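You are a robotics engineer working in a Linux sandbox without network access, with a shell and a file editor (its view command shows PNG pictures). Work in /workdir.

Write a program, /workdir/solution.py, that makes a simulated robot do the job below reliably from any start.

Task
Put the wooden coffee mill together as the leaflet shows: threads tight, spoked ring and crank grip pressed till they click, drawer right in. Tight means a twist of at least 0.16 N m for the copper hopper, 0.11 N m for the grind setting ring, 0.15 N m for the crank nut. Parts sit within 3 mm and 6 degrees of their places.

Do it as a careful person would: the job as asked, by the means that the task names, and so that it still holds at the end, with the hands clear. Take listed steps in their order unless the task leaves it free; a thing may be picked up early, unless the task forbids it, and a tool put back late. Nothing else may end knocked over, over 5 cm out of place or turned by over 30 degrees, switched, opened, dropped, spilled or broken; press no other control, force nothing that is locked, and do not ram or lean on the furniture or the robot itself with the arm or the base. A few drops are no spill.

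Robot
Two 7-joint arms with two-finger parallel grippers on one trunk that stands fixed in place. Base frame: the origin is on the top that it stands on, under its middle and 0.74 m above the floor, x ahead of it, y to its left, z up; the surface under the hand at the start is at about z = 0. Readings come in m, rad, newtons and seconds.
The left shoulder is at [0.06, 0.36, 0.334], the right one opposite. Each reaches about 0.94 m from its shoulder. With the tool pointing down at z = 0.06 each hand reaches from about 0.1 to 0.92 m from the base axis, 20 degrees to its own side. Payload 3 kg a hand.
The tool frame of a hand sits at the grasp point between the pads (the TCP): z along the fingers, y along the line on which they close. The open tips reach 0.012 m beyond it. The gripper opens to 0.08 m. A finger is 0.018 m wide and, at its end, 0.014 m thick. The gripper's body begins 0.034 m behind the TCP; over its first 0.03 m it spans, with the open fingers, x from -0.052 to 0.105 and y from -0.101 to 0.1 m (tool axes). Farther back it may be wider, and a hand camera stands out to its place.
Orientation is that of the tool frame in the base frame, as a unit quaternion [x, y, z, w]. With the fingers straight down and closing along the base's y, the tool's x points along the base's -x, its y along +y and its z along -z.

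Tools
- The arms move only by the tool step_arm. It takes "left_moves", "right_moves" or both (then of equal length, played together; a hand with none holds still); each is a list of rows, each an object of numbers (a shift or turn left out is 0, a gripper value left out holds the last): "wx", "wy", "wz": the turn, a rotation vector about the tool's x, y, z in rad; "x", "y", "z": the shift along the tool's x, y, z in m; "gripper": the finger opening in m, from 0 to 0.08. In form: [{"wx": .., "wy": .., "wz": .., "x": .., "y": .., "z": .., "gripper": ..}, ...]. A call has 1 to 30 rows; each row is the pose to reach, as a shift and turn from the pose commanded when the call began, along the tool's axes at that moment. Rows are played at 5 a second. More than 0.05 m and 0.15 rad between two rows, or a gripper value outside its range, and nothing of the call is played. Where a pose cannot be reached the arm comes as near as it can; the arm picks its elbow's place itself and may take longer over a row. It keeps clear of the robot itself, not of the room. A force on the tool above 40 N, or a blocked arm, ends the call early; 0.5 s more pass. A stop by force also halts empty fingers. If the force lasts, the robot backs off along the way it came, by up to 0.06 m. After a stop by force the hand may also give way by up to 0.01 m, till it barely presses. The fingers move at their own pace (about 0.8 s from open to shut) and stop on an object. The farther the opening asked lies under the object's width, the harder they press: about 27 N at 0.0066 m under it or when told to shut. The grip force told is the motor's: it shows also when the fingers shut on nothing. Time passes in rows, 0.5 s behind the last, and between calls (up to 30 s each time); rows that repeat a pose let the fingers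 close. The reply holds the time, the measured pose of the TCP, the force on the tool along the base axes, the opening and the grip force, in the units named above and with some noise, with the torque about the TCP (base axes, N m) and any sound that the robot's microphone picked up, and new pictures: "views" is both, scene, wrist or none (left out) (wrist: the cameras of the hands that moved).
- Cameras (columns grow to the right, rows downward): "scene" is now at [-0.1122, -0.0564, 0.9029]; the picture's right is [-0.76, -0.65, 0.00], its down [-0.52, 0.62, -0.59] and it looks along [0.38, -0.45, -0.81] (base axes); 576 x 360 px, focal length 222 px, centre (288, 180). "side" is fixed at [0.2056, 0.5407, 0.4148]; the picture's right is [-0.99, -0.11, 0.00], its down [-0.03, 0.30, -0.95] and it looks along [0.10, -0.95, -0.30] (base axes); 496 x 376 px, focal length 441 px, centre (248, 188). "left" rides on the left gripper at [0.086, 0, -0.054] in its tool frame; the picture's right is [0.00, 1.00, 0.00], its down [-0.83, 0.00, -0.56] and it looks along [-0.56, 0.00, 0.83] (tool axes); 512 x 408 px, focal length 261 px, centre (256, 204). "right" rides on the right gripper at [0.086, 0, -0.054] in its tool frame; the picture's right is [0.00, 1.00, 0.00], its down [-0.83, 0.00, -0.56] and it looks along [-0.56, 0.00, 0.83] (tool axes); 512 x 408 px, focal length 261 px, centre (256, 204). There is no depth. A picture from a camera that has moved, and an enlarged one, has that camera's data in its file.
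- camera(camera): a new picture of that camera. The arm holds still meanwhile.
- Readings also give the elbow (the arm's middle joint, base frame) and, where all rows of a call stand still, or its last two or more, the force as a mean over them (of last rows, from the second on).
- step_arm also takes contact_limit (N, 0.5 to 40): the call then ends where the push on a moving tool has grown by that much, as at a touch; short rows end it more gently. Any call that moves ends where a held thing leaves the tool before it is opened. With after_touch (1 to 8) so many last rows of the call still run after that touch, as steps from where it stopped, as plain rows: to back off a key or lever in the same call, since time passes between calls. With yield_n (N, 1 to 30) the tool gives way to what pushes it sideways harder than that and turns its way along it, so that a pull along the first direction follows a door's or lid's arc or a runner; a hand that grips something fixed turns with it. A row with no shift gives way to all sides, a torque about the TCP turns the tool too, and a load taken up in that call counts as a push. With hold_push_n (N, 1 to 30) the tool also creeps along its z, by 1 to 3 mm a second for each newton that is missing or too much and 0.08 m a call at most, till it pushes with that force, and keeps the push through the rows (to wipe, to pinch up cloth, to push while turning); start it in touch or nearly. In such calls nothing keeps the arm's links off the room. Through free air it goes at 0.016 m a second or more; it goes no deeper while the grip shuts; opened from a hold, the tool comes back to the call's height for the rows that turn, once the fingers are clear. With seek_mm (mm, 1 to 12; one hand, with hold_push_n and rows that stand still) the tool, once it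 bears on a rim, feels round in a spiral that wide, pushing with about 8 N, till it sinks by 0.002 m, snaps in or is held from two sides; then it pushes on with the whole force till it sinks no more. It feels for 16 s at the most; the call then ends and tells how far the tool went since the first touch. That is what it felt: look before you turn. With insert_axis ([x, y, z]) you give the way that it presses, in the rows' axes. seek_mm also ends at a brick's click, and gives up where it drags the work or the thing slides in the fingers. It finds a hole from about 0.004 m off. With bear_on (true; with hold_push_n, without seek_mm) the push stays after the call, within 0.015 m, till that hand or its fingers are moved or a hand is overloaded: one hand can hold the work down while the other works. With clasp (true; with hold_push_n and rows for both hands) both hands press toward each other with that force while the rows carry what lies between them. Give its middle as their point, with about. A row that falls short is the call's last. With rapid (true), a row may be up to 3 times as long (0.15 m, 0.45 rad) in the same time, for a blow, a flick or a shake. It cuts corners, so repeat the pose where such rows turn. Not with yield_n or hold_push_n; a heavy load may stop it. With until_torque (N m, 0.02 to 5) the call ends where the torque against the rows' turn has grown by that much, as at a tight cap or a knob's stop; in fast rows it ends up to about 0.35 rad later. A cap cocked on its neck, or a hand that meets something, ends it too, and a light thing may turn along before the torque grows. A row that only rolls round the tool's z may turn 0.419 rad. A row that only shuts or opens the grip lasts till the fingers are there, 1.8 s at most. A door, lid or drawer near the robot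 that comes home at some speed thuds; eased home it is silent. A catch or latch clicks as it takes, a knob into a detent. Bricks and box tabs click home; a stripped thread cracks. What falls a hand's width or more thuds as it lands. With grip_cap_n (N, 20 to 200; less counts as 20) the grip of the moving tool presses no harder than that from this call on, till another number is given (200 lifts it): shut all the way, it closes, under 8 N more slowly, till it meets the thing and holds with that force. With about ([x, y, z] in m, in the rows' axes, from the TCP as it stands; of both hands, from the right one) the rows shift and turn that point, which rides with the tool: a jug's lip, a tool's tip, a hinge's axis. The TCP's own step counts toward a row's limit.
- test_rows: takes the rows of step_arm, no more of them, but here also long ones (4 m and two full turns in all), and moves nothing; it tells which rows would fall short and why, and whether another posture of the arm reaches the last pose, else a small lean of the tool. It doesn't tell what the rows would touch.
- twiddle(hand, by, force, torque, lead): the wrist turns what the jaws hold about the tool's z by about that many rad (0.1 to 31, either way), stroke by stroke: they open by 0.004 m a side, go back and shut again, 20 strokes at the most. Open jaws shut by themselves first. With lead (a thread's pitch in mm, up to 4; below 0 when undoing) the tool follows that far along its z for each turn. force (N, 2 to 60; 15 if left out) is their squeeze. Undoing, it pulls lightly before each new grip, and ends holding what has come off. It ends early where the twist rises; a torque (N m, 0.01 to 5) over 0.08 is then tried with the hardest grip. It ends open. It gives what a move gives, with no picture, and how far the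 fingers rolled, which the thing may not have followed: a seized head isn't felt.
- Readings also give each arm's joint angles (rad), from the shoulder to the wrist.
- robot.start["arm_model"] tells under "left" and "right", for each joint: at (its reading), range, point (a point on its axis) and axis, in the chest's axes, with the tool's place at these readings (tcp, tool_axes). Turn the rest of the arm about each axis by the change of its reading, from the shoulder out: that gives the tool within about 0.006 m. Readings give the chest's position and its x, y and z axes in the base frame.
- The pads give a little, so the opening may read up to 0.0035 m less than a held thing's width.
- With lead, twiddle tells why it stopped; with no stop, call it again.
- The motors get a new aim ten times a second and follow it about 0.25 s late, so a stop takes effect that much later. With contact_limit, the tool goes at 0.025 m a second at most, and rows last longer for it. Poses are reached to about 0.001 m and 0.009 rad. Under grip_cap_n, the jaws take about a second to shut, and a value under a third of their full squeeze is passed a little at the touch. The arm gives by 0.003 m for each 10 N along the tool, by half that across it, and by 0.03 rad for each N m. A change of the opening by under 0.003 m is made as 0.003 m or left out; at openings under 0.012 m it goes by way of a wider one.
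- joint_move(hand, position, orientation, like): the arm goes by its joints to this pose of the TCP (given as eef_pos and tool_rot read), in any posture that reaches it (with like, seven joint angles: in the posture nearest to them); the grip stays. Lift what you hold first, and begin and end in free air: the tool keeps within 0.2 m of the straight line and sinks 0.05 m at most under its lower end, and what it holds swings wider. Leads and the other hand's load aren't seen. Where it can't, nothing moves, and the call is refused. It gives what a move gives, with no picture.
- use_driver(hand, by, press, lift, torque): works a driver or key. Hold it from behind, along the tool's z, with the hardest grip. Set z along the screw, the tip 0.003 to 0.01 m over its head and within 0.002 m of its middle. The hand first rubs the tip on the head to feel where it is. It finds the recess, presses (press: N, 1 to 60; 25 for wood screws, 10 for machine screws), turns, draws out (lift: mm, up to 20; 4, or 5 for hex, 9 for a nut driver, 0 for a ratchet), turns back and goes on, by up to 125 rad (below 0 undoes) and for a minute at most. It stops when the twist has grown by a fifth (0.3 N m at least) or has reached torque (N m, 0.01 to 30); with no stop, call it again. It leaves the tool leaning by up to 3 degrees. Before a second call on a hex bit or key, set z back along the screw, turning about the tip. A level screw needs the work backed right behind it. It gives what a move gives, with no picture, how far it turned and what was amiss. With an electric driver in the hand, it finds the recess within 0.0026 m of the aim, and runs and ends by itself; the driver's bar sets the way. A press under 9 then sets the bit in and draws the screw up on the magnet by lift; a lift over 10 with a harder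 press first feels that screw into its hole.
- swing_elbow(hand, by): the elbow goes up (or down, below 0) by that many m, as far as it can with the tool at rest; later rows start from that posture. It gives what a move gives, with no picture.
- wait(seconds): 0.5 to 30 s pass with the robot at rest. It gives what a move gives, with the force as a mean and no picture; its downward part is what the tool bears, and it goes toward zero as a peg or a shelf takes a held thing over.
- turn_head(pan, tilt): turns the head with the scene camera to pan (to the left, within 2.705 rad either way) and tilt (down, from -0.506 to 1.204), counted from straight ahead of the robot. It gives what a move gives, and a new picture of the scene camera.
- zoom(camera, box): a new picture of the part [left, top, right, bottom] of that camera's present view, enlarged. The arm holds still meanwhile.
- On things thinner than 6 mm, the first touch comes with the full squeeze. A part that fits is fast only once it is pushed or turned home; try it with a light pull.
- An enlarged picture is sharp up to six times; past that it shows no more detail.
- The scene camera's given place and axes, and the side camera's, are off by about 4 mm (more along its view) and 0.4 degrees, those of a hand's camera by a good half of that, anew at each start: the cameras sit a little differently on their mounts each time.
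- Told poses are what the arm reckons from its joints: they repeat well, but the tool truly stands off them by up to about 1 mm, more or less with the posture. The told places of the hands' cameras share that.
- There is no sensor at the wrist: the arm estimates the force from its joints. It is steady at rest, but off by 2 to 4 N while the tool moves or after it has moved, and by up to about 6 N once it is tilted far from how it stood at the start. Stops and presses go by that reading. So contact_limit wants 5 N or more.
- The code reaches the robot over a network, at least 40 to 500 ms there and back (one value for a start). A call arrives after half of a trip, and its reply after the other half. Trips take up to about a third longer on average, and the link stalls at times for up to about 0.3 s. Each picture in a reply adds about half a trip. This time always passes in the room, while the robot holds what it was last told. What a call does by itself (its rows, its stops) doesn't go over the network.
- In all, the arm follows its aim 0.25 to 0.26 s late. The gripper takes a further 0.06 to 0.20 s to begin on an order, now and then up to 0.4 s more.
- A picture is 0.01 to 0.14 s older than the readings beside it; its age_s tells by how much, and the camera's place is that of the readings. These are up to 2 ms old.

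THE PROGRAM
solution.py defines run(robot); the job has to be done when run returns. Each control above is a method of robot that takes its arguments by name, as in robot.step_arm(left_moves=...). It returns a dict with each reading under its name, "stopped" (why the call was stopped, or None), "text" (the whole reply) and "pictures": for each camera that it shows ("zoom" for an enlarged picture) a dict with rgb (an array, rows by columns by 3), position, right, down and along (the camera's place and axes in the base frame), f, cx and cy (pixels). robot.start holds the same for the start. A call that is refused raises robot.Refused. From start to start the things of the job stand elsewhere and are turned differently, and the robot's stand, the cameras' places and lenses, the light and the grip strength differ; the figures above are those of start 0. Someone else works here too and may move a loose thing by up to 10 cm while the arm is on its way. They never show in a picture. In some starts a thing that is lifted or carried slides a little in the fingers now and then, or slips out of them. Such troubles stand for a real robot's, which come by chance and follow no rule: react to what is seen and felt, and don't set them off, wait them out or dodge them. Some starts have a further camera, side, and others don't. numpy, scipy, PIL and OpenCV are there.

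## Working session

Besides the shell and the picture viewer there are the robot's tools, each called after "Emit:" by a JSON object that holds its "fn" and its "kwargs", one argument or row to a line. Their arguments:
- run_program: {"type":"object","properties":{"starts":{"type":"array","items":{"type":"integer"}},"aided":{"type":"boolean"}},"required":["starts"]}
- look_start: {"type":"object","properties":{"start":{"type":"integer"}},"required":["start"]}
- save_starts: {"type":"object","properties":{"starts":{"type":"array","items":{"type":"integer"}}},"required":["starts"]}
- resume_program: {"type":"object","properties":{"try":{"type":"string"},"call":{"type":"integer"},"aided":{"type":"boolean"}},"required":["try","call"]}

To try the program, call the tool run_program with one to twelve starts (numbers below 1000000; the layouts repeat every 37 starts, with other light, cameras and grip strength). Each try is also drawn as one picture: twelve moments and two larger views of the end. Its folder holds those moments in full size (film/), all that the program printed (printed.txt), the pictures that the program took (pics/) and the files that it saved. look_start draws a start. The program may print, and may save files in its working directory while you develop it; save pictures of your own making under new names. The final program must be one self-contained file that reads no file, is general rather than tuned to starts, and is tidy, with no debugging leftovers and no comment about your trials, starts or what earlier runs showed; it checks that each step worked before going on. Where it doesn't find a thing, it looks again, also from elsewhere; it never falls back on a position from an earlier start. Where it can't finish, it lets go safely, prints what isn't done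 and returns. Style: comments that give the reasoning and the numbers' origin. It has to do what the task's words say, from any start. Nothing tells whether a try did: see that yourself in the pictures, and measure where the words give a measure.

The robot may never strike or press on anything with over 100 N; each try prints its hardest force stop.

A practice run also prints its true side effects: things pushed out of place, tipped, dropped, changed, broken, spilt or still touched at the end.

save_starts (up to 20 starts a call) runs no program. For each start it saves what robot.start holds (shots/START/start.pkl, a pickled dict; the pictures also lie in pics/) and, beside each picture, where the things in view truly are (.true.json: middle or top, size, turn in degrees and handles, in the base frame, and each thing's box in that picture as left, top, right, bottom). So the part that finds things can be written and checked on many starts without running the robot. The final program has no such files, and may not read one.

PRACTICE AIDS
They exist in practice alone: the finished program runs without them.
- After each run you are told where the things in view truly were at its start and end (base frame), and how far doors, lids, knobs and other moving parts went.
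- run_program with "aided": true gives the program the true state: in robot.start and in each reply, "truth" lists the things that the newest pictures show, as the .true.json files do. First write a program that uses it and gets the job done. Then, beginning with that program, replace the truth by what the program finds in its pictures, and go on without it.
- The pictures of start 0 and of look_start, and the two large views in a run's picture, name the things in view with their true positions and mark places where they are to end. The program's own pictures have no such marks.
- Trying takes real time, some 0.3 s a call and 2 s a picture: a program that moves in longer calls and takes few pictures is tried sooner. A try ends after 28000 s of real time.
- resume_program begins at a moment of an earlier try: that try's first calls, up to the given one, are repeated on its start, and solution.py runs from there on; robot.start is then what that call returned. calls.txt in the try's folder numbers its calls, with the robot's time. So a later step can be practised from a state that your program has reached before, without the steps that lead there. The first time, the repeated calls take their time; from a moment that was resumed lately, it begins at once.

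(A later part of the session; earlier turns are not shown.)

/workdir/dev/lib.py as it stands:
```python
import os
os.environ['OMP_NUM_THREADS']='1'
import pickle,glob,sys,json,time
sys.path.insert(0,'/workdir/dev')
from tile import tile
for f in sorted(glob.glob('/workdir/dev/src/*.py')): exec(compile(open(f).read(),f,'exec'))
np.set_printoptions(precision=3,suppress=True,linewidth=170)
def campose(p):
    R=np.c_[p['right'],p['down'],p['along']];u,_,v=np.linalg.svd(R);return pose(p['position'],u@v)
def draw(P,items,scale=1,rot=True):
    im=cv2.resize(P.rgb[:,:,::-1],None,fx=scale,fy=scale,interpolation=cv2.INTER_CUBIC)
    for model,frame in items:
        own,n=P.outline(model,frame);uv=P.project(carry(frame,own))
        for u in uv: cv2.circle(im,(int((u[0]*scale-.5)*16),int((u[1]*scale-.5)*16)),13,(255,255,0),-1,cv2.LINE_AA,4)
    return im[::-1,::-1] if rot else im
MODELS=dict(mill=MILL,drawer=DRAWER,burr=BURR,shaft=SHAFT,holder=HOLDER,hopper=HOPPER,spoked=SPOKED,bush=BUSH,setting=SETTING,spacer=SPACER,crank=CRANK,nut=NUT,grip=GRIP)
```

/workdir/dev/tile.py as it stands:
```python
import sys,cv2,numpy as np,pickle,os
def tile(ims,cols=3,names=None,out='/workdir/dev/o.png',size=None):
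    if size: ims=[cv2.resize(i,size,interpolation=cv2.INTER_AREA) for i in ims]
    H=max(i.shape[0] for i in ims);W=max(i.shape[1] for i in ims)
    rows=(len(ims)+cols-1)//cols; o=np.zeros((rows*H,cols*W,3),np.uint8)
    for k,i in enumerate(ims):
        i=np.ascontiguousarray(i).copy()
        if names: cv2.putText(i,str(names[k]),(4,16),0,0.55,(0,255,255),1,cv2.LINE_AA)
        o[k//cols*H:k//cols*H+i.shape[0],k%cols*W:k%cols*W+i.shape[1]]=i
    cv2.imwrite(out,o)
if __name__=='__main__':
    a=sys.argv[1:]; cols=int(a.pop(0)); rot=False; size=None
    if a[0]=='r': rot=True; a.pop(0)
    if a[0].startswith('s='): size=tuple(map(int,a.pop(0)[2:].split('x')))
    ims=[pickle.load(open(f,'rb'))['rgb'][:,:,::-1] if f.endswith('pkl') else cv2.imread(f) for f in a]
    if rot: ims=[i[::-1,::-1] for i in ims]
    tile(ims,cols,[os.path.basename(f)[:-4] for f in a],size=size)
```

```bash
cd /workdir; sed -n 331,640p dev/src/70_job.py
```

```text
            if not good[0] or arm.link_gap(way, self.cell.blocks(), arm.other.joints, arm.width).min() < 5 * MM:
                raise Trouble("the arm has no room for another stroke")
            angle, last_stop = 0.0, -np.inf
            while angle < STROKE - 0.05:
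                step = 0.02 if angle - last_stop < 0.15 else 0.1
                angles = np.arange(angle + step, STROKE + step / 2, step)[:20]
                stopped = arm.play([at(a, done) for a in angles], until_torque=0.3)["stopped"]
                angle = -rotvec_of(arm.tool[:3, :3] @ first[:3, :3].T)[2] if stopped else angles[-1]
                if stopped and angle - last_stop < 0.1:
                    return
                last_stop = angle if stopped else last_stop
            arm.fingers(arm.hold.opening)
            arm.play([at(a, done + STROKE - a) for a in np.linspace(STROKE, 0, 21)[1:]])
            arm.fingers(0)
        raise Trouble("the hopper does not get tight")

    def twiddle(self, arm, torque):
        """Runs a thread down. A call ends after a minute, and a stop counts only if the next try ends at once."""
        model, rolled = arm.load.model, 0.0
        while rolled < (RESTS[model] * MM / PITCH[model] + 3) * 2 * np.pi:
            self.need_ring_held(model)
            reply = self.cell.call("twiddle", hand=arm.side, by=31, force=15, torque=torque, lead=PITCH[model] / MM)
            arm.expect(arm.tool, True)
            rolled += max(reply["fingers rolled"], 2)
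            if "twist" in str(reply["stopped"]) and reply["fingers rolled"] < 1.5:
                break
        # The torque reading is off by as much as the thread needs. A last turn with the hardest grip
        # does not go by it: the pads slip on the nut at 0.3 N m, the spoked ring in the hopper at 0.2.
        arm.fingers(arm.hold.opening)
        arm.line(arm.command @ upright(0, 0, 0, -LAST_TURN))
        arm.fingers(0, grip_cap_n=200)
        arm.play(between(arm.command, arm.command @ upright(0, 0, 0, LAST_TURN), 1, 0.03))
        self.need_ring_held(model)

    def need_ring_held(self, model):
        """Out of its catch, the spoked ring goes round with the setting ring, which then never gets tight."""
        if model is SETTING and self.cell.open_catches:
            raise Trouble("the spoked ring has sprung out of its catch")

    def screw_on(self, thing):
        cell, model = self.cell, thing.model
        if thing in cell.fitted:        # from a try that was broken off
            self.close_catches()
            self.see_gap(thing, self.inspect(cell.arms), UP, 0.008)
            arm = self.take_on_mill(thing, STROKE * (model is HOPPER))
        else:
            arm = self.lower_on(thing)
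        if model is HOPPER:
            self.screw_by_strokes(arm)
        elif model is SETTING:
            self.twiddle(arm, 0.2)
        else:
            self.stop_crank(arm)
            self.twiddle(arm, 0.25)
            arm.other.back_off()
            arm.other.park()
        self.leave(arm)
        if model is NUT:
            self.see_crank()
        if self.see_gap(thing, self.inspect([arm]), UP, 0.008) > SEATED:
            raise Trouble(f"the {thing} is not screwed right down")

    def press(self, arm):
        """Pushes straight down till a catch clicks, which takes a good 20 N, or with half as much again."""
        open_catches = self.cell.open_catches
        for _ in range(30):      # a stretched arm gives by nearly 1 mm for each newton, a stiff one by 0.3
            push = arm.reading("wrist_force")[2]
            step = 0.5 * MM if push < 24 else 0.25 * MM
            if (push > 31 or arm.play([shifted(arm.command, -step * k * UP) for k in range(1, 5)])["stopped"]
                    or self.cell.open_catches < open_catches):
                return
        raise Trouble("the fingers found nothing to press on")

    def press_ring(self):
        """Presses the spoked ring home by its rim, with the finger tips of a leaning hand.

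        A push on the setting ring takes it down as well, but does not close its catch. The
        rim lies 22 to 29 mm from the axis, and the tips meet it with their lower edges."""
        cell, ring, opening = self.cell, self.cell.things[SPOKED], 0.048

        def over_rim(rot):
            return pose(self.on_mill(0, 0, 138), rot) @ pose((0.0084, 0, -FINGER_TIP))

        ways = [way_down(over_rim(hand_rot(yaw, pitch * DEG)), 0.06) for yaw in YAWS for pitch in (45, 55)]
        way = cheapest(self.best_way(arm, ways, opening + 0.008, ring) for arm in cell.arms)
        if way is None:
            raise Trouble("no hand gets at the spoked ring")
        arm = way.arm
        self.go(way)
        arm.fingers(OPEN)
        self.see_mill(arm)
        arm.fingers(opening)
        tool = over_rim(way.tools[1][:3, :3])
        arm.line(shifted(tool, 0.045 * UP))
        try:
            if self.feel(arm, shifted(tool, -8 * MM * UP), 0.012) > 7 * MM:
                raise Trouble("the fingers met something above the spoked ring")
            self.press(arm)
        finally:
            arm.rise(0.06, 0.02)

    def close_catches(self):
        """Presses home what was put on or heard to spring open, and has not clicked since.

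        The sound does not tell which catch it was, and a call reports one sound only. So a
        catch that stays silent under three full pushes, and is seen in its place, is closed."""
        cell, ring, grip = self.cell, self.cell.things[SPOKED], self.cell.things[GRIP]
        for _ in range(3):
            if cell.open_catches and ring in cell.fitted:
                self.press_ring()
            if cell.open_catches and grip in cell.fitted:
                self.press_grip(grip)
        if cell.open_catches:
            arm = self.inspect(cell.arms)
            for thing in (ring, grip):
                if thing in cell.fitted and self.see_gap(thing, arm, UP, 0.008) > SEATED:
                    raise Trouble(f"the {thing} does not click home")
            print("A catch sits in its place and bears the full push, but its click was not heard.")
            cell.open_catches = 0

    # ---- crank ----
    def see_square(self):
        """Looks how the shaft's square stands; the shaft turns freely and has been brushed."""
        cell = self.cell
        arm = self.inspect(cell.arms)
        frame = cell.things[SHAFT].frame @ upright(0, 0, 0, -yaw_of(cell.fitted[cell.things[SHAFT]]))
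        picture = cell.look(arm, carry(frame, SQUARE.middle), 0.03)
        cell.screen(picture, [], arm)
        frame, _ = best_turn(picture, SQUARE, frame, frame[:3, 3], np.arange(-45, 45, 3) * DEG, 1.5 * MM, 0.2 * MM)
        self.square = yaw_of(inverse(cell.mill.frame) @ frame)

    def see_crank(self):
        """Looks which way the crank points under its tight nut; gives the angle from the leaflet's direction."""
        cell, crank, grip = self.cell, self.cell.things[CRANK], self.cell.things[GRIP]
        self.note_fitted(crank, upright(0, 0, 0, yaw_of(cell.fitted[crank])) @ SEATS[CRANK])
        arm = self.inspect(cell.arms)
        turning = [thing for thing in (crank, grip) if thing in cell.fitted]
        picture = cell.look(arm, self.on_mill(0, 0, 170), 0.18)
        cell.screen(picture, turning, arm)
        model = joined("crank", [(thing.model, inverse(crank.frame) @ thing.frame) for thing in turning])
        axis = self.on_mill(0, 0, 166)
        frame, _ = best_turn(picture, model, crank.frame, axis, np.arange(0, 360, 2.5) * DEG, 0, 2 * MM)
        frame, share = fit(picture, model, frame, pose(axis), [0.5 * MM] * 3 + [1 * DEG, 1 * DEG, 3 * DEG])
        if share < GOOD_FIT:
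            raise Trouble("the crank is not seen on the shaft")
        change = upright(0, 0, 0, yaw_of(frame) - yaw_of(crank.frame))
        for thing in turning:
            self.note_fitted(thing, change @ cell.fitted[thing])
        return yaw_of(cell.fitted[crank])

    def stop_crank(self, arm):
        """Holds the other hand's shut fingers into the crank's circle, level, under the turning hand.

        Without that, shaft and crank go round with the nut."""
        cell, helper = self.cell, arm.other
        crank = cell.things[CRANK].frame[:3, 0]
        ways = []
        for heading, pitch in itertools.product(YAWS, np.array([-90, -100, -80, 90, 100]) * DEG):
            rot = hand_rot(heading, pitch)
            inward = unit(rot[:, 2] * (1, 1, 0))
            if -inward @ crank < np.cos(30 * DEG):
                tool = pose(self.on_mill(0, 0, 163) - CRANK_LENGTH * inward, rot)
                ways.append([shifted(tool, -0.06 * inward), tool])
        sweep = norm(HAND_BALLS[:, :2]) + HAND_BALLS[:, 3]
        with cell.avoiding([round_block(pose(arm.tool[:3, 3]), sweep.max(), (0.027, 0.15))]):
            way = self.best_way(helper, ways, 0, other_joints=arm.joints)
            if way is None:
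                raise Trouble("the other hand does not reach the crank")
            helper.fingers(0)
            helper.travel(way.posture)
        helper.way_in = way.tools
        self.feel(helper, way.tools[1])

    def aim_crank(self, grip):
        """Turns the crank by its tight nut till it points as in the leaflet."""
        cell = self.cell
        for _ in range(10):      # the pads settle on the knurl, which turns it by a degree or two
            angle = self.see_crank()
            if cell.open_catches:       # that may brush the crank, so it comes before the last look
                self.close_catches()
                continue
            if abs(angle) < 1.2 * DEG:
                return
            arm = self.take_on_mill(cell.things[NUT], angle)
            arm.line(arm.command @ upright(0, 0, 0, angle))
            for thing in (cell.things[CRANK], grip):
                cell.fitted[thing] = upright(0, 0, 0, -angle) @ cell.fitted[thing]
            self.leave(arm)
        raise Trouble("the crank does not point as in the leaflet")

    def press_grip(self, grip):
        """Squeezes grip and crank between the fingers of a level hand.

        A push from above on the crank's end would lever the spoked ring out of its catch."""
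        cell, crank = self.cell, self.cell.things[CRANK]
        top = GRIP.height + (CRANK.solids[0].half[2] * 2 + RESTS[GRIP] * MM / 2)
        opening = top + 0.018

        def way_in(rot):
            tool = pose(carry(crank.frame, (CRANK_LENGTH, 0, top / 2)), rot) @ pose((0, 0, -0.003))
            return [tool @ pose((0, 0, -0.06)), tool]

        rots = [turn(2, yaw_of(crank.frame) + swing * DEG) @ turn(1, -np.pi / 2) @ turn(2, side * np.pi / 2)
                for swing in range(-80, 81, 20) for side in (1, -1)]
        way = cheapest(self.best_way(arm, [way_in(rot) for rot in rots], opening, grip) for arm in cell.arms)
        if way is None:
            raise Trouble("no hand lies level at the crank grip")
        arm = way.arm
        self.go(way)
        self.see_mill(arm)
        tool = way_in(way.tools[1][:3, :3])[1]
        if self.feel(arm, tool) > 2 * MM:
            raise Trouble("the hand met something on its way to the crank's end")
        arm.fingers(0, grip_cap_n=24)
        squeezed = arm.width
        arm.fingers(opening, grip_cap_n=200)
        arm.line(way.tools[0], 0.015)
        if squeezed < CRANK.height + 5 * MM:
            del cell.fitted[grip]
            grip.lose(grip.middle)
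            raise Trouble("the crank grip is not on its pin")

    # ---- the whole job ----
    def put_on(self, thing):
        if thing in self.cell.fitted:
            return
        if thing.model is CRANK:
            self.see_square()
        arm = self.lower_on(thing)
        if thing.model is SPOKED:
            self.press(arm)
        self.leave(arm)

    def put_on_grip(self, grip):
        self.put_on(grip)
        self.press_grip(grip)

    def steps(self, model):
        """What has to be done with a part. Each step can be taken up again after trouble."""
        if model is DRAWER:
            return [self.start_drawer, self.push_drawer, lambda _: self.make_room()]
        if model is GRIP:
            return [self.put_on_grip]
        return [self.screw_on if model in PITCH else self.put_on]

    def free_hands(self):
        """Lets go of everything where it is safe, and draws the hands back."""
        for arm in sorted(self.cell.arms, key=lambda arm: arm.load is not None):
            if arm.load in self.cell.fitted:
                self.leave(arm)
            elif arm.load:
                self.put_back(arm)
            arm.back_off()

    def persist(self, step, *arguments):
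        """Does a step. After trouble it frees the hands, looks round and tries again."""
        for attempt in range(ATTEMPTS):
            try:
                if attempt:
                    self.free_hands()
                if attempt and step != self.survey:
                    (self.search_table if attempt % 2 else self.survey_again)()
                    if self.cell.things[NUT] in self.cell.fitted:
                        with contextlib.suppress(Trouble):
                            self.see_crank()
                return step(*arguments)
            except (Trouble, self.cell.robot.Refused) as trouble:
                if attempt == ATTEMPTS - 1:
                    raise Trouble(trouble) from trouble
                print(f"Trouble: {trouble}. Trying again.")

    def run(self):
        cell, to_do = self.cell, list(SEATS)
        try:
            self.persist(self.survey)
            while to_do:
                for step in self.steps(to_do[0]):
                    self.persist(step, cell.things[to_do[0]])
                    self.persist(self.close_catches)
                to_do.pop(0)
            self.persist(self.aim_crank, cell.things[GRIP])
            print("The coffee mill is put together.")
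        except Trouble as trouble:
            left = ", ".join(model.name for model in to_do) or "the crank's direction and the last checks"
            print(f"Giving up: {trouble}. Not done: {left}.")
        for last in (self.free_hands, cell.left.park, cell.right.park):
            with contextlib.suppress(Trouble, cell.robot.Refused):
                last()


def run(robot):
    Job(Cell(robot)).run()
```

```bash
cd /workdir; cat dev/src/65_survey.py
```

```text
# --------------------------------------------------------------------------------------
# Finding the room and the parts: with the head first, then with the hand cameras where the
# robot or a large part was in the way.
# --------------------------------------------------------------------------------------
SURE = 0.66         # merit at which a part counts as found; one in full view gives 0.75 and more
MAYBE = 0.45        # and at which its place is worth a closer look
TILE = np.array([96, 60])       # the head's picture is sharp up to six times
UPSIDE_DOWN = turn(1, np.pi)
TOP_HEAVY = (BUSH, GRIP)        # these fall over by themselves
SHAFT_IN_HOLDER = 3.5 * MM
# Places all over the flat tops on which a part may land (mm).
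PERCHES = {MILL: [(x, y, 70) for x, y in itertools.product((-38, 0, 38), repeat=2) if x or y],
           HOLDER: [(x, 0, 16.2) for x in (-5, 35, 80)]}


def robot_blocks(arms):
    """The robot's own post and the feet of its arms."""
    blocks = [round_block(np.eye(4), 0.05, (0, 0.2)), box_block(np.eye(4), (-0.2, 0.02), (-0.05, 0.05), (0, 0.75))]
    for arm in arms:
        foot = upright(*arm.shoulder[:2])
        blocks += [round_block(foot, 0.075, (0, 0.27)), box_block(foot, (-0.16, 0), (-0.075, 0.075), (0, 0.14)),
                   box_block(foot, (-0.16, 0.045), (-0.095, 0.095), (0, 0.025))]
    return blocks


class Finder(Hands):
    def __init__(self, cell):
        super().__init__(cell)
        self.pans = itertools.cycle((0, -0.15, 0.1))
        self.leaflets = []

    # ---- the room ----
    def unfold(self):
        """Parks the arms before anything is known: each stays within the room that it takes now and at rest."""
        cell = self.cell
        for arm in cell.arms:
            hand = arm.hand_balls(OPEN)
            links, tips = arm.balls(np.array([arm.joints, REST]), hand)
            centres = np.concatenate([links[:, ~UPPER_ARM], tips], 1)
            radii = np.r_[LINK_BALLS[~UPPER_ARM, 3], hand[:, 3]][:, None] + 0.025
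            low, high = (centres - radii).min((0, 1)), (centres + radii).max((0, 1))
            cell.fixtures = robot_blocks(cell.arms) + [
                box_block(np.eye(4), (high[0], 2), (-2, 2), (0, 2)),
                box_block(np.eye(4), (-2, 2), (-2, low[1]), (0, 2)),
                box_block(np.eye(4), (0.15, 2), (-2, 2), (0, min(low[2], SHEET[2][2] * MM)))]
            arm.park()

    def see_room(self, picture):
        """Finds the yellow tape that marks off this workplace, and the leaflets on either side of it."""
        ys = np.arange(-0.45, 0.45, 2 * MM)
        grid = np.stack(np.broadcast_arrays(np.arange(0.15, 0.6, 0.01)[:, None], ys, 0), -1)
        yellow = picture.at(picture.tone[..., 1] - picture.tone[..., 2], picture.project(grid))
        stripe = np.median(yellow[:, 9:-9] - np.maximum(yellow[:, :-18], yellow[:, 18:]), 0)
        stripe = ndimage.uniform_filter1d(stripe, 5)
        if stripe.max() < 0.15:
            raise Trouble("the yellow tape is not in view")
        tape, leaflets = ys[9 + stripe.argmax()], []
        for aside in (-0.29, 0.27):
            frame = upright(0.5, tape + aside)
            frame, _ = best_turn(picture, LEAFLET, frame, frame[:3, 3], np.arange(-10, 11) * DEG, 0.13, 4 * MM)
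            frame, share = fit(picture, LEAFLET, frame, frame, [0.01, 0.01, 0, 0, 0, 0.05], 8 * MM)
            if share < GOOD_FIT:
                raise Trouble("a leaflet is not in view")
            leaflets.append(frame)
        self.furnish(tape, leaflets)

    def furnish(self, tape, leaflets):
        """Sets up what must not be touched. The distances were measured in pictures of the bench."""
        cell = self.cell
        self.leaflets = leaflets
        # From where the tape passes the neighbour's leaflet: walls, two cups, the rest of their kit.
        mark = upright(leaflets[1][0, 3], tape)
        cell.tape, cell.wall, cell.front = tape, tape - 0.705, mark[0, 3] + 0.195
        cell.fixtures = robot_blocks(cell.arms) + [
            box_block(mark, (-2, 2), (-2, -0.705), (0, 2)), box_block(mark, (0.195, 2), (-2, 2), (0, 2)),
            round_block(mark @ upright(-0.09, 0.083), 0.048, (0, 0.067)),
            round_block(mark @ upright(-0.22, 0.072), 0.052, (0, 0.072)),
            box_block(mark, (-0.36, 0.2), (0.13, 0.75), (0, 0.075)),
            box_block(mark, (-0.13, 0.2), (0.2, 0.75), (0, 0.16))]
        for frame in leaflets:
            cell.fixtures += [box_block(frame @ pose(rot=turn(1, 30 * DEG)), (-0.003, 0.03), (-0.21, 0.21), (0, 0.31)),
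                              box_block(frame, (0, 0.2), (-0.21, 0.21), (0, 0.005))]

    # ---- the parts ----
    @property
    def area(self):
        return [(0.0, self.cell.front - 0.01), (self.cell.wall + 0.01, self.cell.tape + 0.13)]

    def missing(self):
        return [self.cell.things[model] for model in MATERIALS if self.cell.things[model].frame is None]

    def overview(self):
        """One sharp picture of the workplace, put together from enlarged ones of the head camera."""
        cell = self.cell
        for arm in cell.arms:
            arm.park()
        shot = cell.call("turn_head", pan=next(self.pans), tilt=1.1)["pictures"]["scene"]
        whole = Picture(shot, shifted(told_camera(shot), cell.head_error))
        if cell.tape is None:
            self.see_room(whole)
        corners = whole.project(np.array(list(itertools.product(*self.area, [0]))))
        counts = np.minimum(np.ceil(np.ptp(corners, axis=0) / TILE), whole.size // TILE).astype(int)
        first = np.clip(corners.min(0), 0, whole.size - counts * TILE).astype(int)
        tiles = [[cell.call("zoom", camera="scene", box=[int(n) for n in (u, v, u + TILE[0], v + TILE[1])])
                  ["pictures"]["zoom"] for u in first[0] + TILE[0] * np.arange(counts[0])]
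                 for v in first[1] + TILE[1] * np.arange(counts[1])]
        rgb = np.vstack([np.hstack([tile["rgb"] for tile in row]) for row in tiles])
        return Picture(dict(tiles[0][0], rgb=rgb), whole.camera)

    def scan(self, picture, viewer):
        """Makes a picture ready to be searched; viewer is the arm whose camera took it, if any."""
        cell, balls = self.cell, []
        for arm in cell.arms:
            hand = arm.hand_balls(arm.width)
            if arm is viewer:
                hand = hand[len(HAND_BALLS):]
            links, tips = arm.balls(arm.joints, hand)
            balls += [np.c_[tips, hand[:, 3] + 5 * MM], np.c_[links, LINK_BALLS[:, 3]]]
        blocks = [(frame, half, radius) for frame, half, radius in cell.fixtures if half[2] < 0.2]
        blocks += [block for thing in cell.standing() for block in thing.blocks]
        return Scan(picture, np.vstack(balls), blocks, self.area, cell.tape)

    def find_in(self, scan, thing, viewer):
        """The best (pose, merit) that a scan gives for a part."""
        model, holder = thing.model, self.cell.things[HOLDER]
        if model is SHAFT:
            options = [scan.find(SHAFT, [np.eye(3), SHAFT.on_side])] if thing.upset else []
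            if holder.frame is not None:
                frame = holder.frame @ pose((0, 0, SHAFT_IN_HOLDER))
                thing.hint = frame[:3, 3] if thing.hint is None else thing.hint
                near = scan.picture.around(carry(frame, SHAFT.middle), 1.4 * SHAFT.size)
                options.append(fit(near, SHAFT, frame, frame, [2 * MM, 2 * MM, 0, DEG, DEG, 0]))
            return best_fit(options)
        rots = [np.eye(3)]
        if model.round and (thing.upset or model in TOP_HEAVY):
            # Burr and spacer are the same either way up.
            rots += [model.on_side] + [UPSIDE_DOWN] * (model not in (BURR, SPACER))
        if model is CRANK and thing.upset:
            rots += [turn(0, np.pi / 2), turn(0, -np.pi / 2)]
        frame, merit = scan.find(model, rots)
        if viewer and merit > MAYBE and (len(rots) > 1 or model.round and merit < SURE):
            # From afar a fallen part looks much like a standing one.
            closer = self.cell.look(viewer, carry(frame, model.middle), model.size + 0.05)
            return self.scan(closer, viewer).find(model, rots)
        return frame, merit

    def find_on_top(self, thing, viewer):
        """The best (pose, merit) for a part that has landed upright on the mill or the holder.

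        Tints are counted against the table, so here only the edges tell."""
        cell, model, found = self.cell, thing.model, []
        for base, places in PERCHES.items():
            base = cell.things[base]
            if base.frame is not None and norm((base.middle - thing.hint)[:2]) < 0.15:
                picture = cell.look(viewer, base.middle, base.model.size)
                cell.screen(picture, [], viewer)
                found += [cell.search(picture, model, base.frame @ pose(np.array(place) * MM), 0.024, 0)
                          for place in places]
        frame, share = best_fit(found)
        if share < GOOD_FIT:
            return None, 0.0
        picture = cell.look(viewer, carry(frame, model.middle), model.size + 0.02)
        cell.screen(picture, [], viewer)
        frame, share = cell.search(picture, model, frame, 3 * MM, 0)
        return frame, share - 0.05

    def search_in(self, picture, viewer=None, sure=SURE):
        """Looks for the missing parts in a picture; gives its scan."""
        scan = self.scan(picture, viewer)
        for thing in self.missing():
            frame, merit = self.find_in(scan, thing, viewer)
            if merit < MAYBE and viewer and thing.upset and thing.model.round and thing.hint is not None:
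                perched = self.find_on_top(thing, viewer)
                frame, merit = perched if perched[1] > SURE else (frame, merit)
            # A small shape also fits on a corner of a large thing that is not found yet.
            if merit > sure + 0.07 * (self.missing()[0].model.size > max(thing.model.size, 0.1)):
                thing.frame = frame
                scan.cover(thing.blocks)
                picture.screens += [(solid, frame) for solid in thing.model.solids]
            elif merit > MAYBE:
                thing.hint = carry(frame, thing.model.middle)
        for model in TOP_HEAVY if viewer is None else []:
            thing = self.cell.things[model]
            if thing in self.cell.loose():
                thing.lose(thing.middle)
        return scan

    def search_table(self, scan=None):
        """Takes the hand cameras over the table till nothing is missing; scan is one already made."""
        cell = self.cell
        places = np.array(list(itertools.product(*(np.arange(low, high, 0.02) for low, high in self.area), [0.01])))
        places = places[Blocks(cell.fixtures).distance(places) > 0.015]
        for distance, sure in ((0.3, SURE), (0.24, SURE - 0.1)):
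            unseen, looks, misses = places if scan is None else places[~scan.sees(places)], [], 0
            while self.missing() and misses < 8:        # by then only places out of reach are left
                # First where a part was lost or glimpsed, else where the most is left to be seen.
                hints = [np.r_[thing.hint[:2], 0.01] for thing in self.missing() if thing.hint is not None]
                hints = [hint for hint in hints if len(self.new_headings(hint, looks))]
                unseen = unseen[cell.blocks().distance(unseen) > 0.009]
                if hints:
                    point = hints[0]
                elif len(unseen):
                    point = unseen[cKDTree(unseen).query_ball_point(unseen, 0.1, return_length=True).argmax()]
                else:
                    break
                unseen, headings = unseen[norm(unseen - point) > 0.03], self.new_headings(point, looks)
                arm = self.face(point, distance, cell.arms, headings)
                if arm:
                    picture = cell.look(arm, point, distance)
                    headings = [np.arctan2(picture.camera[1, 2], picture.camera[0, 2])]
                    unseen = unseen[~self.search_in(picture, arm, sure).sees(unseen)]
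                looks += [(point, heading) for heading in headings]
                misses = 0 if arm else misses + 1
            # The second round takes nothing for granted: a part may be anywhere, any way up.
            scan = None
            for thing in self.missing():
                thing.upset = True
        if self.missing():
            raise Trouble(f"the {self.missing()[0]} is nowhere to be seen")

    def new_headings(self, point, looks):
        """The headings along which a hand camera has nothing between itself and a point.

        They differ from those of the earlier looks (point, heading) at that place."""
        earlier = [heading for place, heading in looks if norm(place - point) < 0.04]
        headings = np.array([yaw for yaw in YAWS if all(abs(wrap(yaw - other)) > 70 * DEG for other in earlier)])
        if not len(headings):
            return headings
        back = -hand_rot(0) @ self.cell.mount[self.cell.right][:3, 2]
        lines = point + np.arange(0.02, 0.3, 0.01)[:, None, None] * (turn(2, headings) @ back)
        room = np.minimum(self.cell.blocks().distance(lines).min(0), 0.02)
        return headings[room >= min(room.max(), 0.012) - 0.005]

    def open_sides(self, picture, quarters):
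        """Of these quarter turns of the mill, those that a picture leaves possible for its opening.

        Between the posts a wall is as red as they are; the dark floor inside has a third of that at most."""
        red, unseen = picture.tone[..., 0] - picture.tone[..., 2], []
        for quarter in quarters:
            frame = self.cell.mill.frame @ upright(0, 0, 0, quarter * np.pi / 2)
            middle, posts = (carry(frame, np.array(list(itertools.product(xs, [-53], range(20, 41, 4)))) * MM)
                             for xs in ((-16, -8, 0, 8, 16), (-47, -43, 43, 47)))
            middle, posts = (picture.project(points[~hidden(picture.eye, points, picture.screens)])
                             for points in (middle, posts))
            middle, posts = (picture.at(red, pixels[picture.shows(pixels)]) for pixels in (middle, posts))
            facing = -unit(carry(inverse(frame), picture.eye) - (0, -0.052, 0.03))[1]
            if min(len(middle), len(posts)) < 12 or facing < 0.25:
                unseen.append(quarter)
            elif np.median(middle) < 0.6 * np.median(posts):
                return [quarter]
        return unseen

    def see_opening(self):
        """Looks at the mill's sides till the open one is known; from above all four are alike."""
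        cell = self.cell
        ahead = yaw_of(cell.mill.frame) + np.pi / 2
        quarters = sorted(range(4), key=lambda quarter: -np.cos(ahead + quarter * np.pi / 2))
        for quarter in list(quarters):
            if quarter in quarters and len(quarters) > 1:
                headings = ahead + np.array([0, -25, 25, -45, 45]) * DEG + quarter * np.pi / 2
                arm = self.face(cell.mill.middle, 0.21, cell.arms, headings)
                if arm:
                    quarters = self.open_sides(self.see_mill(arm), quarters)
        if len(quarters) != 1:
            raise Trouble("the mill's opening is not seen")
        cell.set_mill(cell.mill.frame @ upright(0, 0, 0, quarters[0] * np.pi / 2))

    def survey(self):
        cell = self.cell
        if cell.tape is None:
            self.unfold()
        scan = self.search_in(self.overview())
        for arm in cell.arms:
            cell.calibrate(arm)
        if cell.mill.frame is not None and not cell.head_error.any():
            # The head's camera is off by up to a centimetre at the table; a hand's tells by how much.
            by_head = cell.mill.frame
            self.inspect(cell.arms)
            cell.head_error = (cell.mill.frame - by_head)[:3, 3] * (1, 1, 0)
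            for thing in cell.standing([cell.mill]):
                thing.frame = shifted(thing.frame, cell.head_error)
            self.furnish(cell.tape + cell.head_error[1], [shifted(frame, cell.head_error) for frame in self.leaflets])
        self.search_table(scan)
        self.see_opening()

    def survey_again(self):
        """Forgets where the loose things were and finds them anew; someone may have moved any of them."""
        cell = self.cell
        picture = self.overview()
        for reach, yaw_reach in ((0.015, 4 * DEG), (0.11, 40 * DEG)):
            frame, share = cell.search(picture, cell.assembly(), cell.mill.frame, reach, yaw_reach)
            if share > SURE:
                cell.set_mill(frame)
                break
        for thing in cell.standing(cell.fitted):
            thing.lose(thing.middle, thing.lies or thing.upset)
        self.search_table(self.search_in(picture))
```

```bash
cd /workdir; tail -60 runs/049_start52/printed.txt | cut -c1-220; cat dev/x10.py; cat dev/feas2.py; cat dev/build.sh
```

```text
# unaided whole job with logging
def brief(t): return '%s %s y%.0f t%.0f'%(t.model.name.split()[-1][:6],(t.middle[:2]*1e3).round(0),yaw_of(t.frame)/DEG,tilt_of(t.frame)/DEG)
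def quiet(f):
    def g(*a,**k):
        q=getattr(DEV,'quiet',0); DEV.quiet=1; DEV.shares=[]
        try: return f(*a,**k)
        finally: DEV.quiet=q
    return g
_fi=quiet(Finder.find_in)
def find_in(s,scan,thing,viewer):
    f,m=_fi(s,scan,thing,viewer); DEV.found.append('%s %.2f'%(thing.model.name.split()[-1][:5],m)+(' t%.0f'%(tilt_of(f)/DEG) if f is not None and tilt_of(f)>.3 else '')); DEV.items+=[(thing.model,f)]*bool(f is not None and m>.5); return f,m
Finder.find_in=find_in
_si=Finder.search_in
def search_in(s,P,viewer=None,*a):
    DEV.found=[]; DEV.items=[]; t=time.time(); sc=_si(s,P,viewer,*a); overlay(P,DEV.items,'scan')
    say('scan fit%03d'%DEV.pic,viewer and viewer.side,' '.join(DEV.found),'| missing',[str(t) for t in s.missing()],'%.0fs'%(time.time()-t)); return sc
Finder.search_in=search_in
_sv=Finder.survey
def survey(s):
    _sv(s); say('SURVEY tape %.3f head error'%s.cell.tape,s.cell.head_error*1e3,'; '.join(brief(t) for t in s.cell.standing()))
Finder.survey=survey
_sq=Job.see_square
def see_square(s):
    _sq(s); say('square %.1f'%(s.square/DEG))
Job.see_square=see_square
_sg=Job.see_guide
def see_guide(s,a,seat):
    f=_sg(s,a,seat); (f!=seat).any() and say('  guide',(f-seat)[:3,3]*1e3,'turn %.0f'%(wrap(yaw_of(f)-yaw_of(seat))/DEG)); return f
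Job.see_guide=see_guide
_gap=Job.see_gap
def see_gap(s,t,*a):
    g=_gap(s,t,*a); say('GAP',t,'%.1f'%(g*1e3)); return g
Job.see_gap=see_gap
_lo=Job.lower_on
def lower_on(s,t):
    a=_lo(s,t); say('  landed',t,s.foot(a)*1e3); return a
Job.lower_on=lower_on
_ps=Job.persist
def persist(s,step,*a):
    if step!=s.close_catches or s.cell.open_catches: say('=====',step.__name__,*a,'t %.0f'%s.cell.reply['t'],'real %.0f'%(time.time()-DEV.t0))
    return _ps(s,step,*a)
_c2=Cell.call
def call2(s,name,**k):
    if time.time()-DEV.t0>LIMIT: raise RuntimeError('dev time limit')
    return _c2(s,name,**k)
Cell.call=call2; LIMIT=4300
Job.persist=persist
_fh=Job.free_hands
def free_hands(s):
    s.cell.call('camera',camera='scene')
    for a in s.cell.arms:
        if abs(a.joints-REST).max()>.1: s.cell.call('camera',camera=a.side)
    _fh(s)
Job.free_hands=free_hands
def run(robot):
    DEV.verbose=False
    try: Job(Cell(robot)).run()
    except Exception: traceback.print_exc(file=__import__('sys').stdout,limit=-3)
    say('END real %.0f'%(time.time()-DEV.t0),'cpu %.0f'%time.process_time(),'MB',__import__('resource').getrusage(0).ru_maxrss//1024); print('\n'*2400)
from feas import *
ORDER=[MILL,HOLDER,DRAWER,BURR,SHAFT,HOPPER,SPOKED,BUSH,SETTING,SPACER,CRANK,NUT,GRIP]
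def from_log(run,flip=0):
    n=int(run.split('start')[1]); c,j=cell_of(n%37); log=open(f'/workdir/runs/{run}/printed.txt').read()
    line=re.search(r'SURVEY tape (\S+) head error \[(.*?)\] (.*)',log); he=np.array(line[2].split(),float)*MM
    for m,item in zip(ORDER,line[3].split(';')):
        a=re.search(r'\[(.*?)\] y(\S+) t(\S+)',item); xy=np.array(a[1].split(),float)*MM; yaw=float(a[2])*DEG+np.pi*flip*(m is MILL)
        f=upright(0,0,0,yaw)@(m.resting(m.on_side) if float(a[3])>30 else np.eye(4))
        if float(a[3])>30: f=upright(0,0,0,yaw-yaw_of(f))@f
        f[:2,3]+=xy-carry(f,m.middle)[:2]; f[2,3]+=SHAFT_IN_HOLDER*(m is SHAFT); c.things[m].frame=f
    ls=[shifted(upright(*(np.array(a[1].split(),float)*MM),float(a[2])*DEG),he) for a in re.finditer(r'leaflet at \[(.*?)\] yaw (\S+)',log)][:2]
    j.furnish(float(line[1]),ls); return c,j
if __name__=='__main__':
  for arg in sys.argv[1:]:
    run,_,flip=arg.partition(':'); print('=== ',run); t0=time.time(); c,j=from_log(run,bool(flip))
    try: whole(c,j); print('RESULT',run,FAILS or 'ok','%.0fs'%(time.time()-t0),c.mill.middle,flush=True)
    except Exception as e: print('RESULT',run,'FAIL',repr(e)); traceback.print_exc(file=sys.stdout)
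    FAILS.clear()
#!/bin/sh
# build.sh            -> final program;  build.sh FILE... -> development build with hooks and the given files
cd /workdir
if [ $# -eq 0 ]; then cat dev/src/*.py > solution.py; else cat dev/src/*.py dev/hooks.py "$@" > solution.py; fi
python3 -m py_compile solution.py && rm -rf __pycache__
```

```bash
cd /workdir; grep -v '^$' runs/049_start52/printed.txt | grep -n -E 'SURVEY|nut' | cut -c1-420 | head -50; echo; grep -v '^$' runs/049_start52/printed.txt | awk '/slipped out/{f=1} f' | head -70 | cut -c1-200; ls runs/049_start52; cat dev/feas.py
```

```text
4:[13] scan fit003 None body 0.81 holde 0.92 drawe 0.74 shaft 0.87 hoppe 0.89 ring 0.86 crank 0.76 burr 0.79 ring 0.87 grip 0.80 t84 nut 0.82 bush 0.89 space 0.84 | missing ['crank grip', 'bronze bush'] 168s
11:[39] SURVEY tape 0.165 head error [ 2.7   5.41 -0.  ] body [ 428. -128.] y-84 t0; holder [ 432. -298.] y-87 t0; drawer [ 286. -427.] y136 t0; burr [ 230. -202.] y0 t0; shaft [ 430. -263.] y-87 t1; hopper [ 303. -100.] y0 t0; ring [460.  97.] y0 t0; bush [ 215. -113.] y0 t0; ring [355.  51.] y0 t0; spacer [ 369. -292.] y0 t0; crank [239.   9.] y27 t0; nut [242.  79.] y0 t0; grip [211. 132.] y-149 t84
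133:[370] ===== screw_on crank nut t 832 real 930
134:[370] plan crank nut right cost 1.6+0.9 w24 pitch 0 skew 0 in way [] uses [('r', 0.9)] 0.4s
135:[374]   fit054 crank nut at [241.61  78.49   0.12] yaw 0.0 tilt 0.0 share 0.86 ERR [-1.4 -0.5] along -1.4 side r
137:Trouble: the crank nut slipped out of the fingers. Trying again.
138:[386] scan fit055 right nut 0.77 t90 | missing [] 16s
139:[386] plan crank nut None uses [('r', 1.1)] 0.7s
140:[386]   move crank nut None [0.27 0.16] -> None 186.4s
141:Trouble: no hand can take the crank nut to its place. Trying again.
143:[403] scan fit057 None holde 0.96 grip 0.81 t84 nut 0.76 t90 | missing ['crank grip'] 8s
145:[408] plan crank nut None uses [('r', 0.4)] 0.2s
146:[408]   move crank nut None [0.27 0.16] -> None 88.4s
147:Trouble: no hand can take the crank nut to its place. Trying again.
148:[410] plan crank nut None uses [('r', 0.4)] 0.2s
149:[410]   move crank nut None [0.27 0.16] -> None 86.9s
150:Trouble: no hand can take the crank nut to its place. Trying again.
152:[428] scan fit060 None holde 0.97 grip 0.79 t84 nut 0.76 t90 | missing ['crank grip'] 13s
154:[433] plan crank nut None uses [('r', 0.4)] 0.2s
155:[433]   move crank nut None [0.27 0.16] -> None 237.5s
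156:Trouble: no hand can take the crank nut to its place. Trying again.
157:[435] plan crank nut None uses [('r', 0.4)] 0.1s
158:[435]   move crank nut None [0.27 0.16] -> None 85.0s
159:Trouble: no hand can take the crank nut to its place. Trying again.
161:[450] scan fit063 None holde 0.96 grip 0.80 t84 nut 0.80 t90 | missing ['crank grip'] 3s
163:[455] plan crank nut None uses [('r', 0.4)] 0.1s
164:[455]   move crank nut None [0.27 0.16] -> None 65.1s
165:Giving up: no hand can take the crank nut to its place. Not done: crank nut, crank grip.

Trouble: the crank nut slipped out of the fingers. Trying again.
[386] scan fit055 right nut 0.77 t90 | missing [] 16s
[386] plan crank nut None uses [('r', 1.1)] 0.7s
[386]   move crank nut None [0.27 0.16] -> None 186.4s
Trouble: no hand can take the crank nut to its place. Trying again.
[403]   fit056 mill at [ 428.25 -127.22    0.07] yaw -89.4 tilt 0.0 share 0.90 ERR [-0.8  0.8] along -0.9 side s
[403] scan fit057 None holde 0.96 grip 0.81 t84 nut 0.76 t90 | missing ['crank grip'] 8s
[408] scan fit058 right grip 0.77 t84 | missing [] 5s
[408] plan crank nut None uses [('r', 0.4)] 0.2s
[408]   move crank nut None [0.27 0.16] -> None 88.4s
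Trouble: no hand can take the crank nut to its place. Trying again.
[410] plan crank nut None uses [('r', 0.4)] 0.2s
[410]   move crank nut None [0.27 0.16] -> None 86.9s
Trouble: no hand can take the crank nut to its place. Trying again.
[428]   fit059 mill at [ 429.9  -128.18    0.11] yaw -89.4 tilt 0.0 share 0.89 ERR [ 0.9 -0.2] along 0.9 side s
[428] scan fit060 None holde 0.97 grip 0.79 t84 nut 0.76 t90 | missing ['crank grip'] 13s
[433] scan fit061 right grip 0.78 t84 | missing [] 5s
[433] plan crank nut None uses [('r', 0.4)] 0.2s
[433]   move crank nut None [0.27 0.16] -> None 237.5s
Trouble: no hand can take the crank nut to its place. Trying again.
[435] plan crank nut None uses [('r', 0.4)] 0.1s
[435]   move crank nut None [0.27 0.16] -> None 85.0s
Trouble: no hand can take the crank nut to its place. Trying again.
[450]   fit062 mill at [ 429.3  -127.81    0.1 ] yaw -89.4 tilt 0.0 share 0.90 ERR [0.3 0.2] along 0.3 side s
[450] scan fit063 None holde 0.96 grip 0.80 t84 nut 0.80 t90 | missing ['crank grip'] 3s
[455] scan fit064 right grip 0.78 t84 | missing [] 3s
[455] plan crank nut None uses [('r', 0.4)] 0.1s
[455]   move crank nut None [0.27 0.16] -> None 65.1s
Giving up: no hand can take the crank nut to its place. Not done: crank nut, crank grip.
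[460] END real 1872 cpu 623 MB 379
calls.txt
film
film.png
fit001.pkl
fit001_c4.jpg
fit002.pkl
fit002_c4.jpg
fit003.pkl
fit003_c13.jpg
fit004.pkl
fit004_c25.jpg
fit005.pkl
fit005_c29.jpg
fit006.pkl
fit006_c36.jpg
fit007.pkl
fit007_c39.jpg
fit008.pkl
fit008_c47.jpg
fit009.pkl
fit009_c59.jpg
fit010.pkl
fit010_c67.jpg
fit011.pkl
fit011_c75.jpg
fit012.pkl
fit012_c82.jpg
fit013.pkl
fit013_c86.jpg
fit014.pkl
fit014_c90.jpg
fit015.pkl
fit015_c90.jpg
fit016.pkl
fit016_c90.jpg
fit017.pkl
fit017_c98.jpg
fit018.pkl
fit018_c106.jpg
fit019.pkl
fit019_c120.jpg
fit020.pkl
fit020_c121.jpg
fit021.pkl
fit021_c129.jpg
fit022.pkl
fit022_c137.jpg
fit023.pkl
fit023_c138.jpg
fit024.pkl
fit024_c151.jpg
fit025.pkl
fit025_c158.jpg
fit026.pkl
fit026_c159.jpg
fit027.pkl
fit027_c168.jpg
fit028.pkl
fit028_c176.jpg
fit029.pkl
fit029_c177.jpg
fit030.pkl
fit030_c244.jpg
fit031.pkl
fit031_c245.jpg
fit032.pkl
fit032_c249.jpg
fit033.pkl
fit033_c257.jpg
fit034.pkl
fit034_c258.jpg
fit035.pkl
fit035_c276.jpg
fit036.pkl
fit036_c284.jpg
fit037.pkl
fit037_c285.jpg
fit038.pkl
fit038_c286.jpg
fit039.pkl
fit039_c297.jpg
fit040.pkl
fit040_c306.jpg
fit041.pkl
fit041_c307.jpg
fit042.pkl
fit042_c308.jpg
fit043.pkl
fit043_c323.jpg
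fit044.pkl
fit044_c324.jpg
fit045.pkl
fit045_c329.jpg
fit046.pkl
fit046_c337.jpg
fit047.pkl
fit047_c338.jpg
fit048.pkl
fit048_c339.jpg
fit049.pkl
fit049_c349.jpg
fit050.pkl
fit050_c354.jpg
fit051.pkl
fit051_c362.jpg
fit052.pkl
fit052_c363.jpg
fit053.pkl
fit053_c364.jpg
fit054.pkl
fit054_c374.jpg
fit055.pkl
fit055_c386.jpg
fit056.pkl
fit056_c403.jpg
fit057.pkl
fit057_c403.jpg
fit058.pkl
fit058_c408.jpg
fit059.pkl
fit059_c428.jpg
fit060.pkl
fit060_c428.jpg
fit061.pkl
fit061_c433.jpg
fit062.pkl
fit062_c450.jpg
fit063.pkl
fit063_c450.jpg
fit064.pkl
fit064_c455.jpg
pics
printed.txt
solution.py
from off import *
Hands.locate=lambda s,t,a,*k,**kw: None
Hands.see_load=lambda s,a: None
Hands.see_mill=lambda s,a: None
_co=Hands.close_on
def close_on(s,t,a,h,tool): a.mock_width=h.width; _co(s,t,a,h,tool)
Hands.close_on=close_on
def see_square(s): s.inspect(s.cell.arms); s.square=np.random.uniform(-.7,.7)
Job.see_square=see_square
def see_crank(s,*a):
    s.inspect(s.cell.arms); cr=s.cell.things[CRANK]; y=yaw_of(s.cell.fitted[cr]); s.note_fitted(cr,upright(0,0,0,y)@SEATS[CRANK]); return y
Job.see_crank=see_crank
def see_gap(s,t,a,axis,reach):
    if t.model is not CRANK: s.note_fitted(t,pose(SEATS[t.model][:3,3],s.cell.fitted[t][:3,:3]))
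    return 0
Job.see_gap=see_gap
_sc=Job.stop_crank
def stop_crank(s,a):
    _sc(s,a); cr=s.cell.things[CRANK]; d=-a.other.tool[:3,2]; s.note_fitted(cr,upright(0,0,0,np.arctan2(d[1],d[0])+.3-yaw_of(s.cell.mill.frame))@SEATS[CRANK]@DROOP)
Job.stop_crank=stop_crank
Job.press=lambda s,a:None; Job.see_guide=lambda s,a,f:f; Job.twiddle=lambda s,*a:None
_pg=Job.press_grip
def pg(s,g):
    for a in s.cell.arms: a.mock_width=.0466
    _pg(s,g)
Job.press_grip=pg
_st=Job.screw_by_strokes
def st(s,a):
    n=DEV.n
    try:_st(s,a)
    except Trouble as e:
        if 'room' in str(e): say('!!! MOCK strokes',(DEV.n-n)//4)
Job.screw_by_strokes=st
_fe=Hands.feel
def feel(s,*a,**k):
    r=_fe(s,*a,**k); return .003 if sys._getframe(1).f_code.co_name=='lower_on' else r
Hands.feel=feel
DEV.verbose=False; FAILS=[]
def whole(c,j,models=SEATS):
    for m in models:
        try:
            for step in j.steps(m): step(c.things[m])
        except Trouble as e:
            t=c.things[m]; FAILS.append('%s [%s %s%s]'%(e,m.name,t.middle[:2].round(3),' lies y%.0f'%(yaw_of(t.frame)/DEG) if t.lies else ''))
            for a in c.arms: a.load=None
            j.note_fitted(t,SEATS[m] if m is not GRIP else j.seats(m)[0])
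    if GRIP in models: j.aim_crank(c.things[GRIP]); j.press_ring()
    for a in c.arms: a.park()
if __name__=='__main__':
  for n in map(int,sys.argv[1:]):
    print('=== start',n); t0=time.time(); np.random.seed(n); c,j=cell_of(n,int(os.environ.get('SEED',0)))
    try:
        miss=[m.name for m,t in c.things.items() if t.frame is None]
        if miss: print('unknown',miss)
        whole(c,j)
        print('RESULT',n,FAILS or 'ok','%.0fs'%(time.time()-t0),DEV.n,'calls',flush=True)
    except Exception as e:
        print('RESULT',n,'FAIL',repr(e),'%.0fs'%(time.time()-t0),flush=True)
        if not isinstance(e,Trouble): traceback.print_exc(file=sys.stdout)
    DEV.n=0; FAILS.clear()
```

```bash
cd /workdir; python3 dev/tile.py 2 runs/049_start52/fit055_c386.jpg runs/049_start52/fit064_c455.jpg; cat dev/off.py | head -60
```

```text
# offline harness: a Cell from a start's truth with a kinematic stand-in for the robot
from lib import *
exec(compile(open('/workdir/dev/hooks.py').read(),'hooks','exec'))
LINES={0:-.033,2:-.033,11:-.033,29:-.033,5:-.133,13:-.133,6:.117,9:.117,10:.117,23:.117,35:.117,12:.067,17:.067,18:.067,20:.067,32:.067,33:.067}
class Mock:
    class Refused(Exception): pass
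    def __init__(s,n):
        s.start=pickle.load(open(f'/workdir/shots/{n}/start.pkl','rb'))
        s.start['truth']=[t for cam in('left','right','side','scene') if os.path.exists(f'/workdir/shots/{n}/pics/000_{cam}.true.json') for t in json.load(open(f'/workdir/shots/{n}/pics/000_{cam}.true.json'))['things']]
        s.state={k:v for k,v in s.start.items() if k.startswith(('left_','right_'))}; s.state.update(stopped=None,text='',pictures={}); s.calls=0; s.worst=1
    def arm(s,side): return getattr(s.cell,side)
    def put(s,side,q):
        t=s.arm(side).tool_at(q); s.state.update({side+'_joint angles':list(q),side+'_eef_pos':list(t[:3,3]),side+'_tool_rot':list(Rotation.from_matrix(t[:3,:3]).as_quat())})
    def joint_move(s,hand,position,orientation,like): s.put(hand,np.array(like)); return dict(s.state)
    def wait(s,seconds): return dict(s.state)
    def step_arm(s,**kw):
        for side in('left','right'):
            rows=kw.get(side+'_moves')
            if not rows: continue
            a=s.arm(side); assert len(rows)<=30
            tools=[a.command@pose([r.get(k,0) for k in 'xyz'],Rotation.from_rotvec([r.get('w'+k,0) for k in 'xyz']).as_matrix()) for r in rows]
            fine=[t for p,q in zip([a.command]+tools,tools) for t in between(p,q,.012,.06)]
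            way,good=a.follow(a.joints,fine)
            gap=a.link_gap(way[:,0],s.cell.blocks(),a.other.joints,a.width).min()
            if not good[0] or gap<.004: say('!!! MOCK bad line',side,good[0],'gap %.3f'%gap,tools[-1][:3,3],traceback.extract_stack(limit=7)[0].name,traceback.extract_stack(limit=6)[0].name,traceback.extract_stack(limit=5)[0].name)
            s.put(side,way[-1,0])
            for r in rows:
                if 'gripper' in r: s.state[side+'_width']=r['gripper'] if r['gripper']>0 else getattr(a,'mock_width',0)
        return dict(s.state)
EXTRA={8:{BUSH:(.385,-.239,0,0)}}
def cell_of(n,seed=0):
    DEV.truth.clear(); DEV.__dict__.pop('filter',None); r=Mock(n); c=Cell(r); r.cell=c; j=Job(c); note_truth(r.start)
    rng=np.random.default_rng(seed+n)
    fx,fy=getattr(DEV,'filter',(.44,LINES.get(n,.167)+.083))[:2]; tape=fy-.083
    for m,t in DEV.truth.items():
        if m=='leaflet': continue
        th=c.things[m]; th.frame=true_frame(m,t)
        if m is not SHAFT: th.frame[2,3]=0
        if t['tilt']>30 and m.round: th.frame=upright(*t['centre'][:2],0,(t['yaw']+rng.choice((-90,90)))*DEG)@m.resting(m.on_side)
    if n==8: c.things[BUSH].frame=upright(.385,-.239)
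    if n==13: c.things[HOLDER].frame=upright(*c.things[SHAFT].frame[:2,3],0,-np.pi/2)
    if n==30: c.things[NUT].frame=upright(.2,-.1)
    t=DEV.truth.get('leaflet') or dict(centre=(.622,-.396),yaw=-90)
    if t['centre'][1]>tape: t=dict(centre=(.622,tape-.27),yaw=-90)
    j.furnish(tape,[upright(t['centre'][0]-.094,t['centre'][1],0,(t['yaw']+90)*DEG),upright(fx+.09,tape+.268)])
    for a in c.arms: r.put(a.side,REST); a.command=a.tool
    c.reply=dict(r.state); 
    for a in c.arms: a.command=a.tool
    return c,j
```

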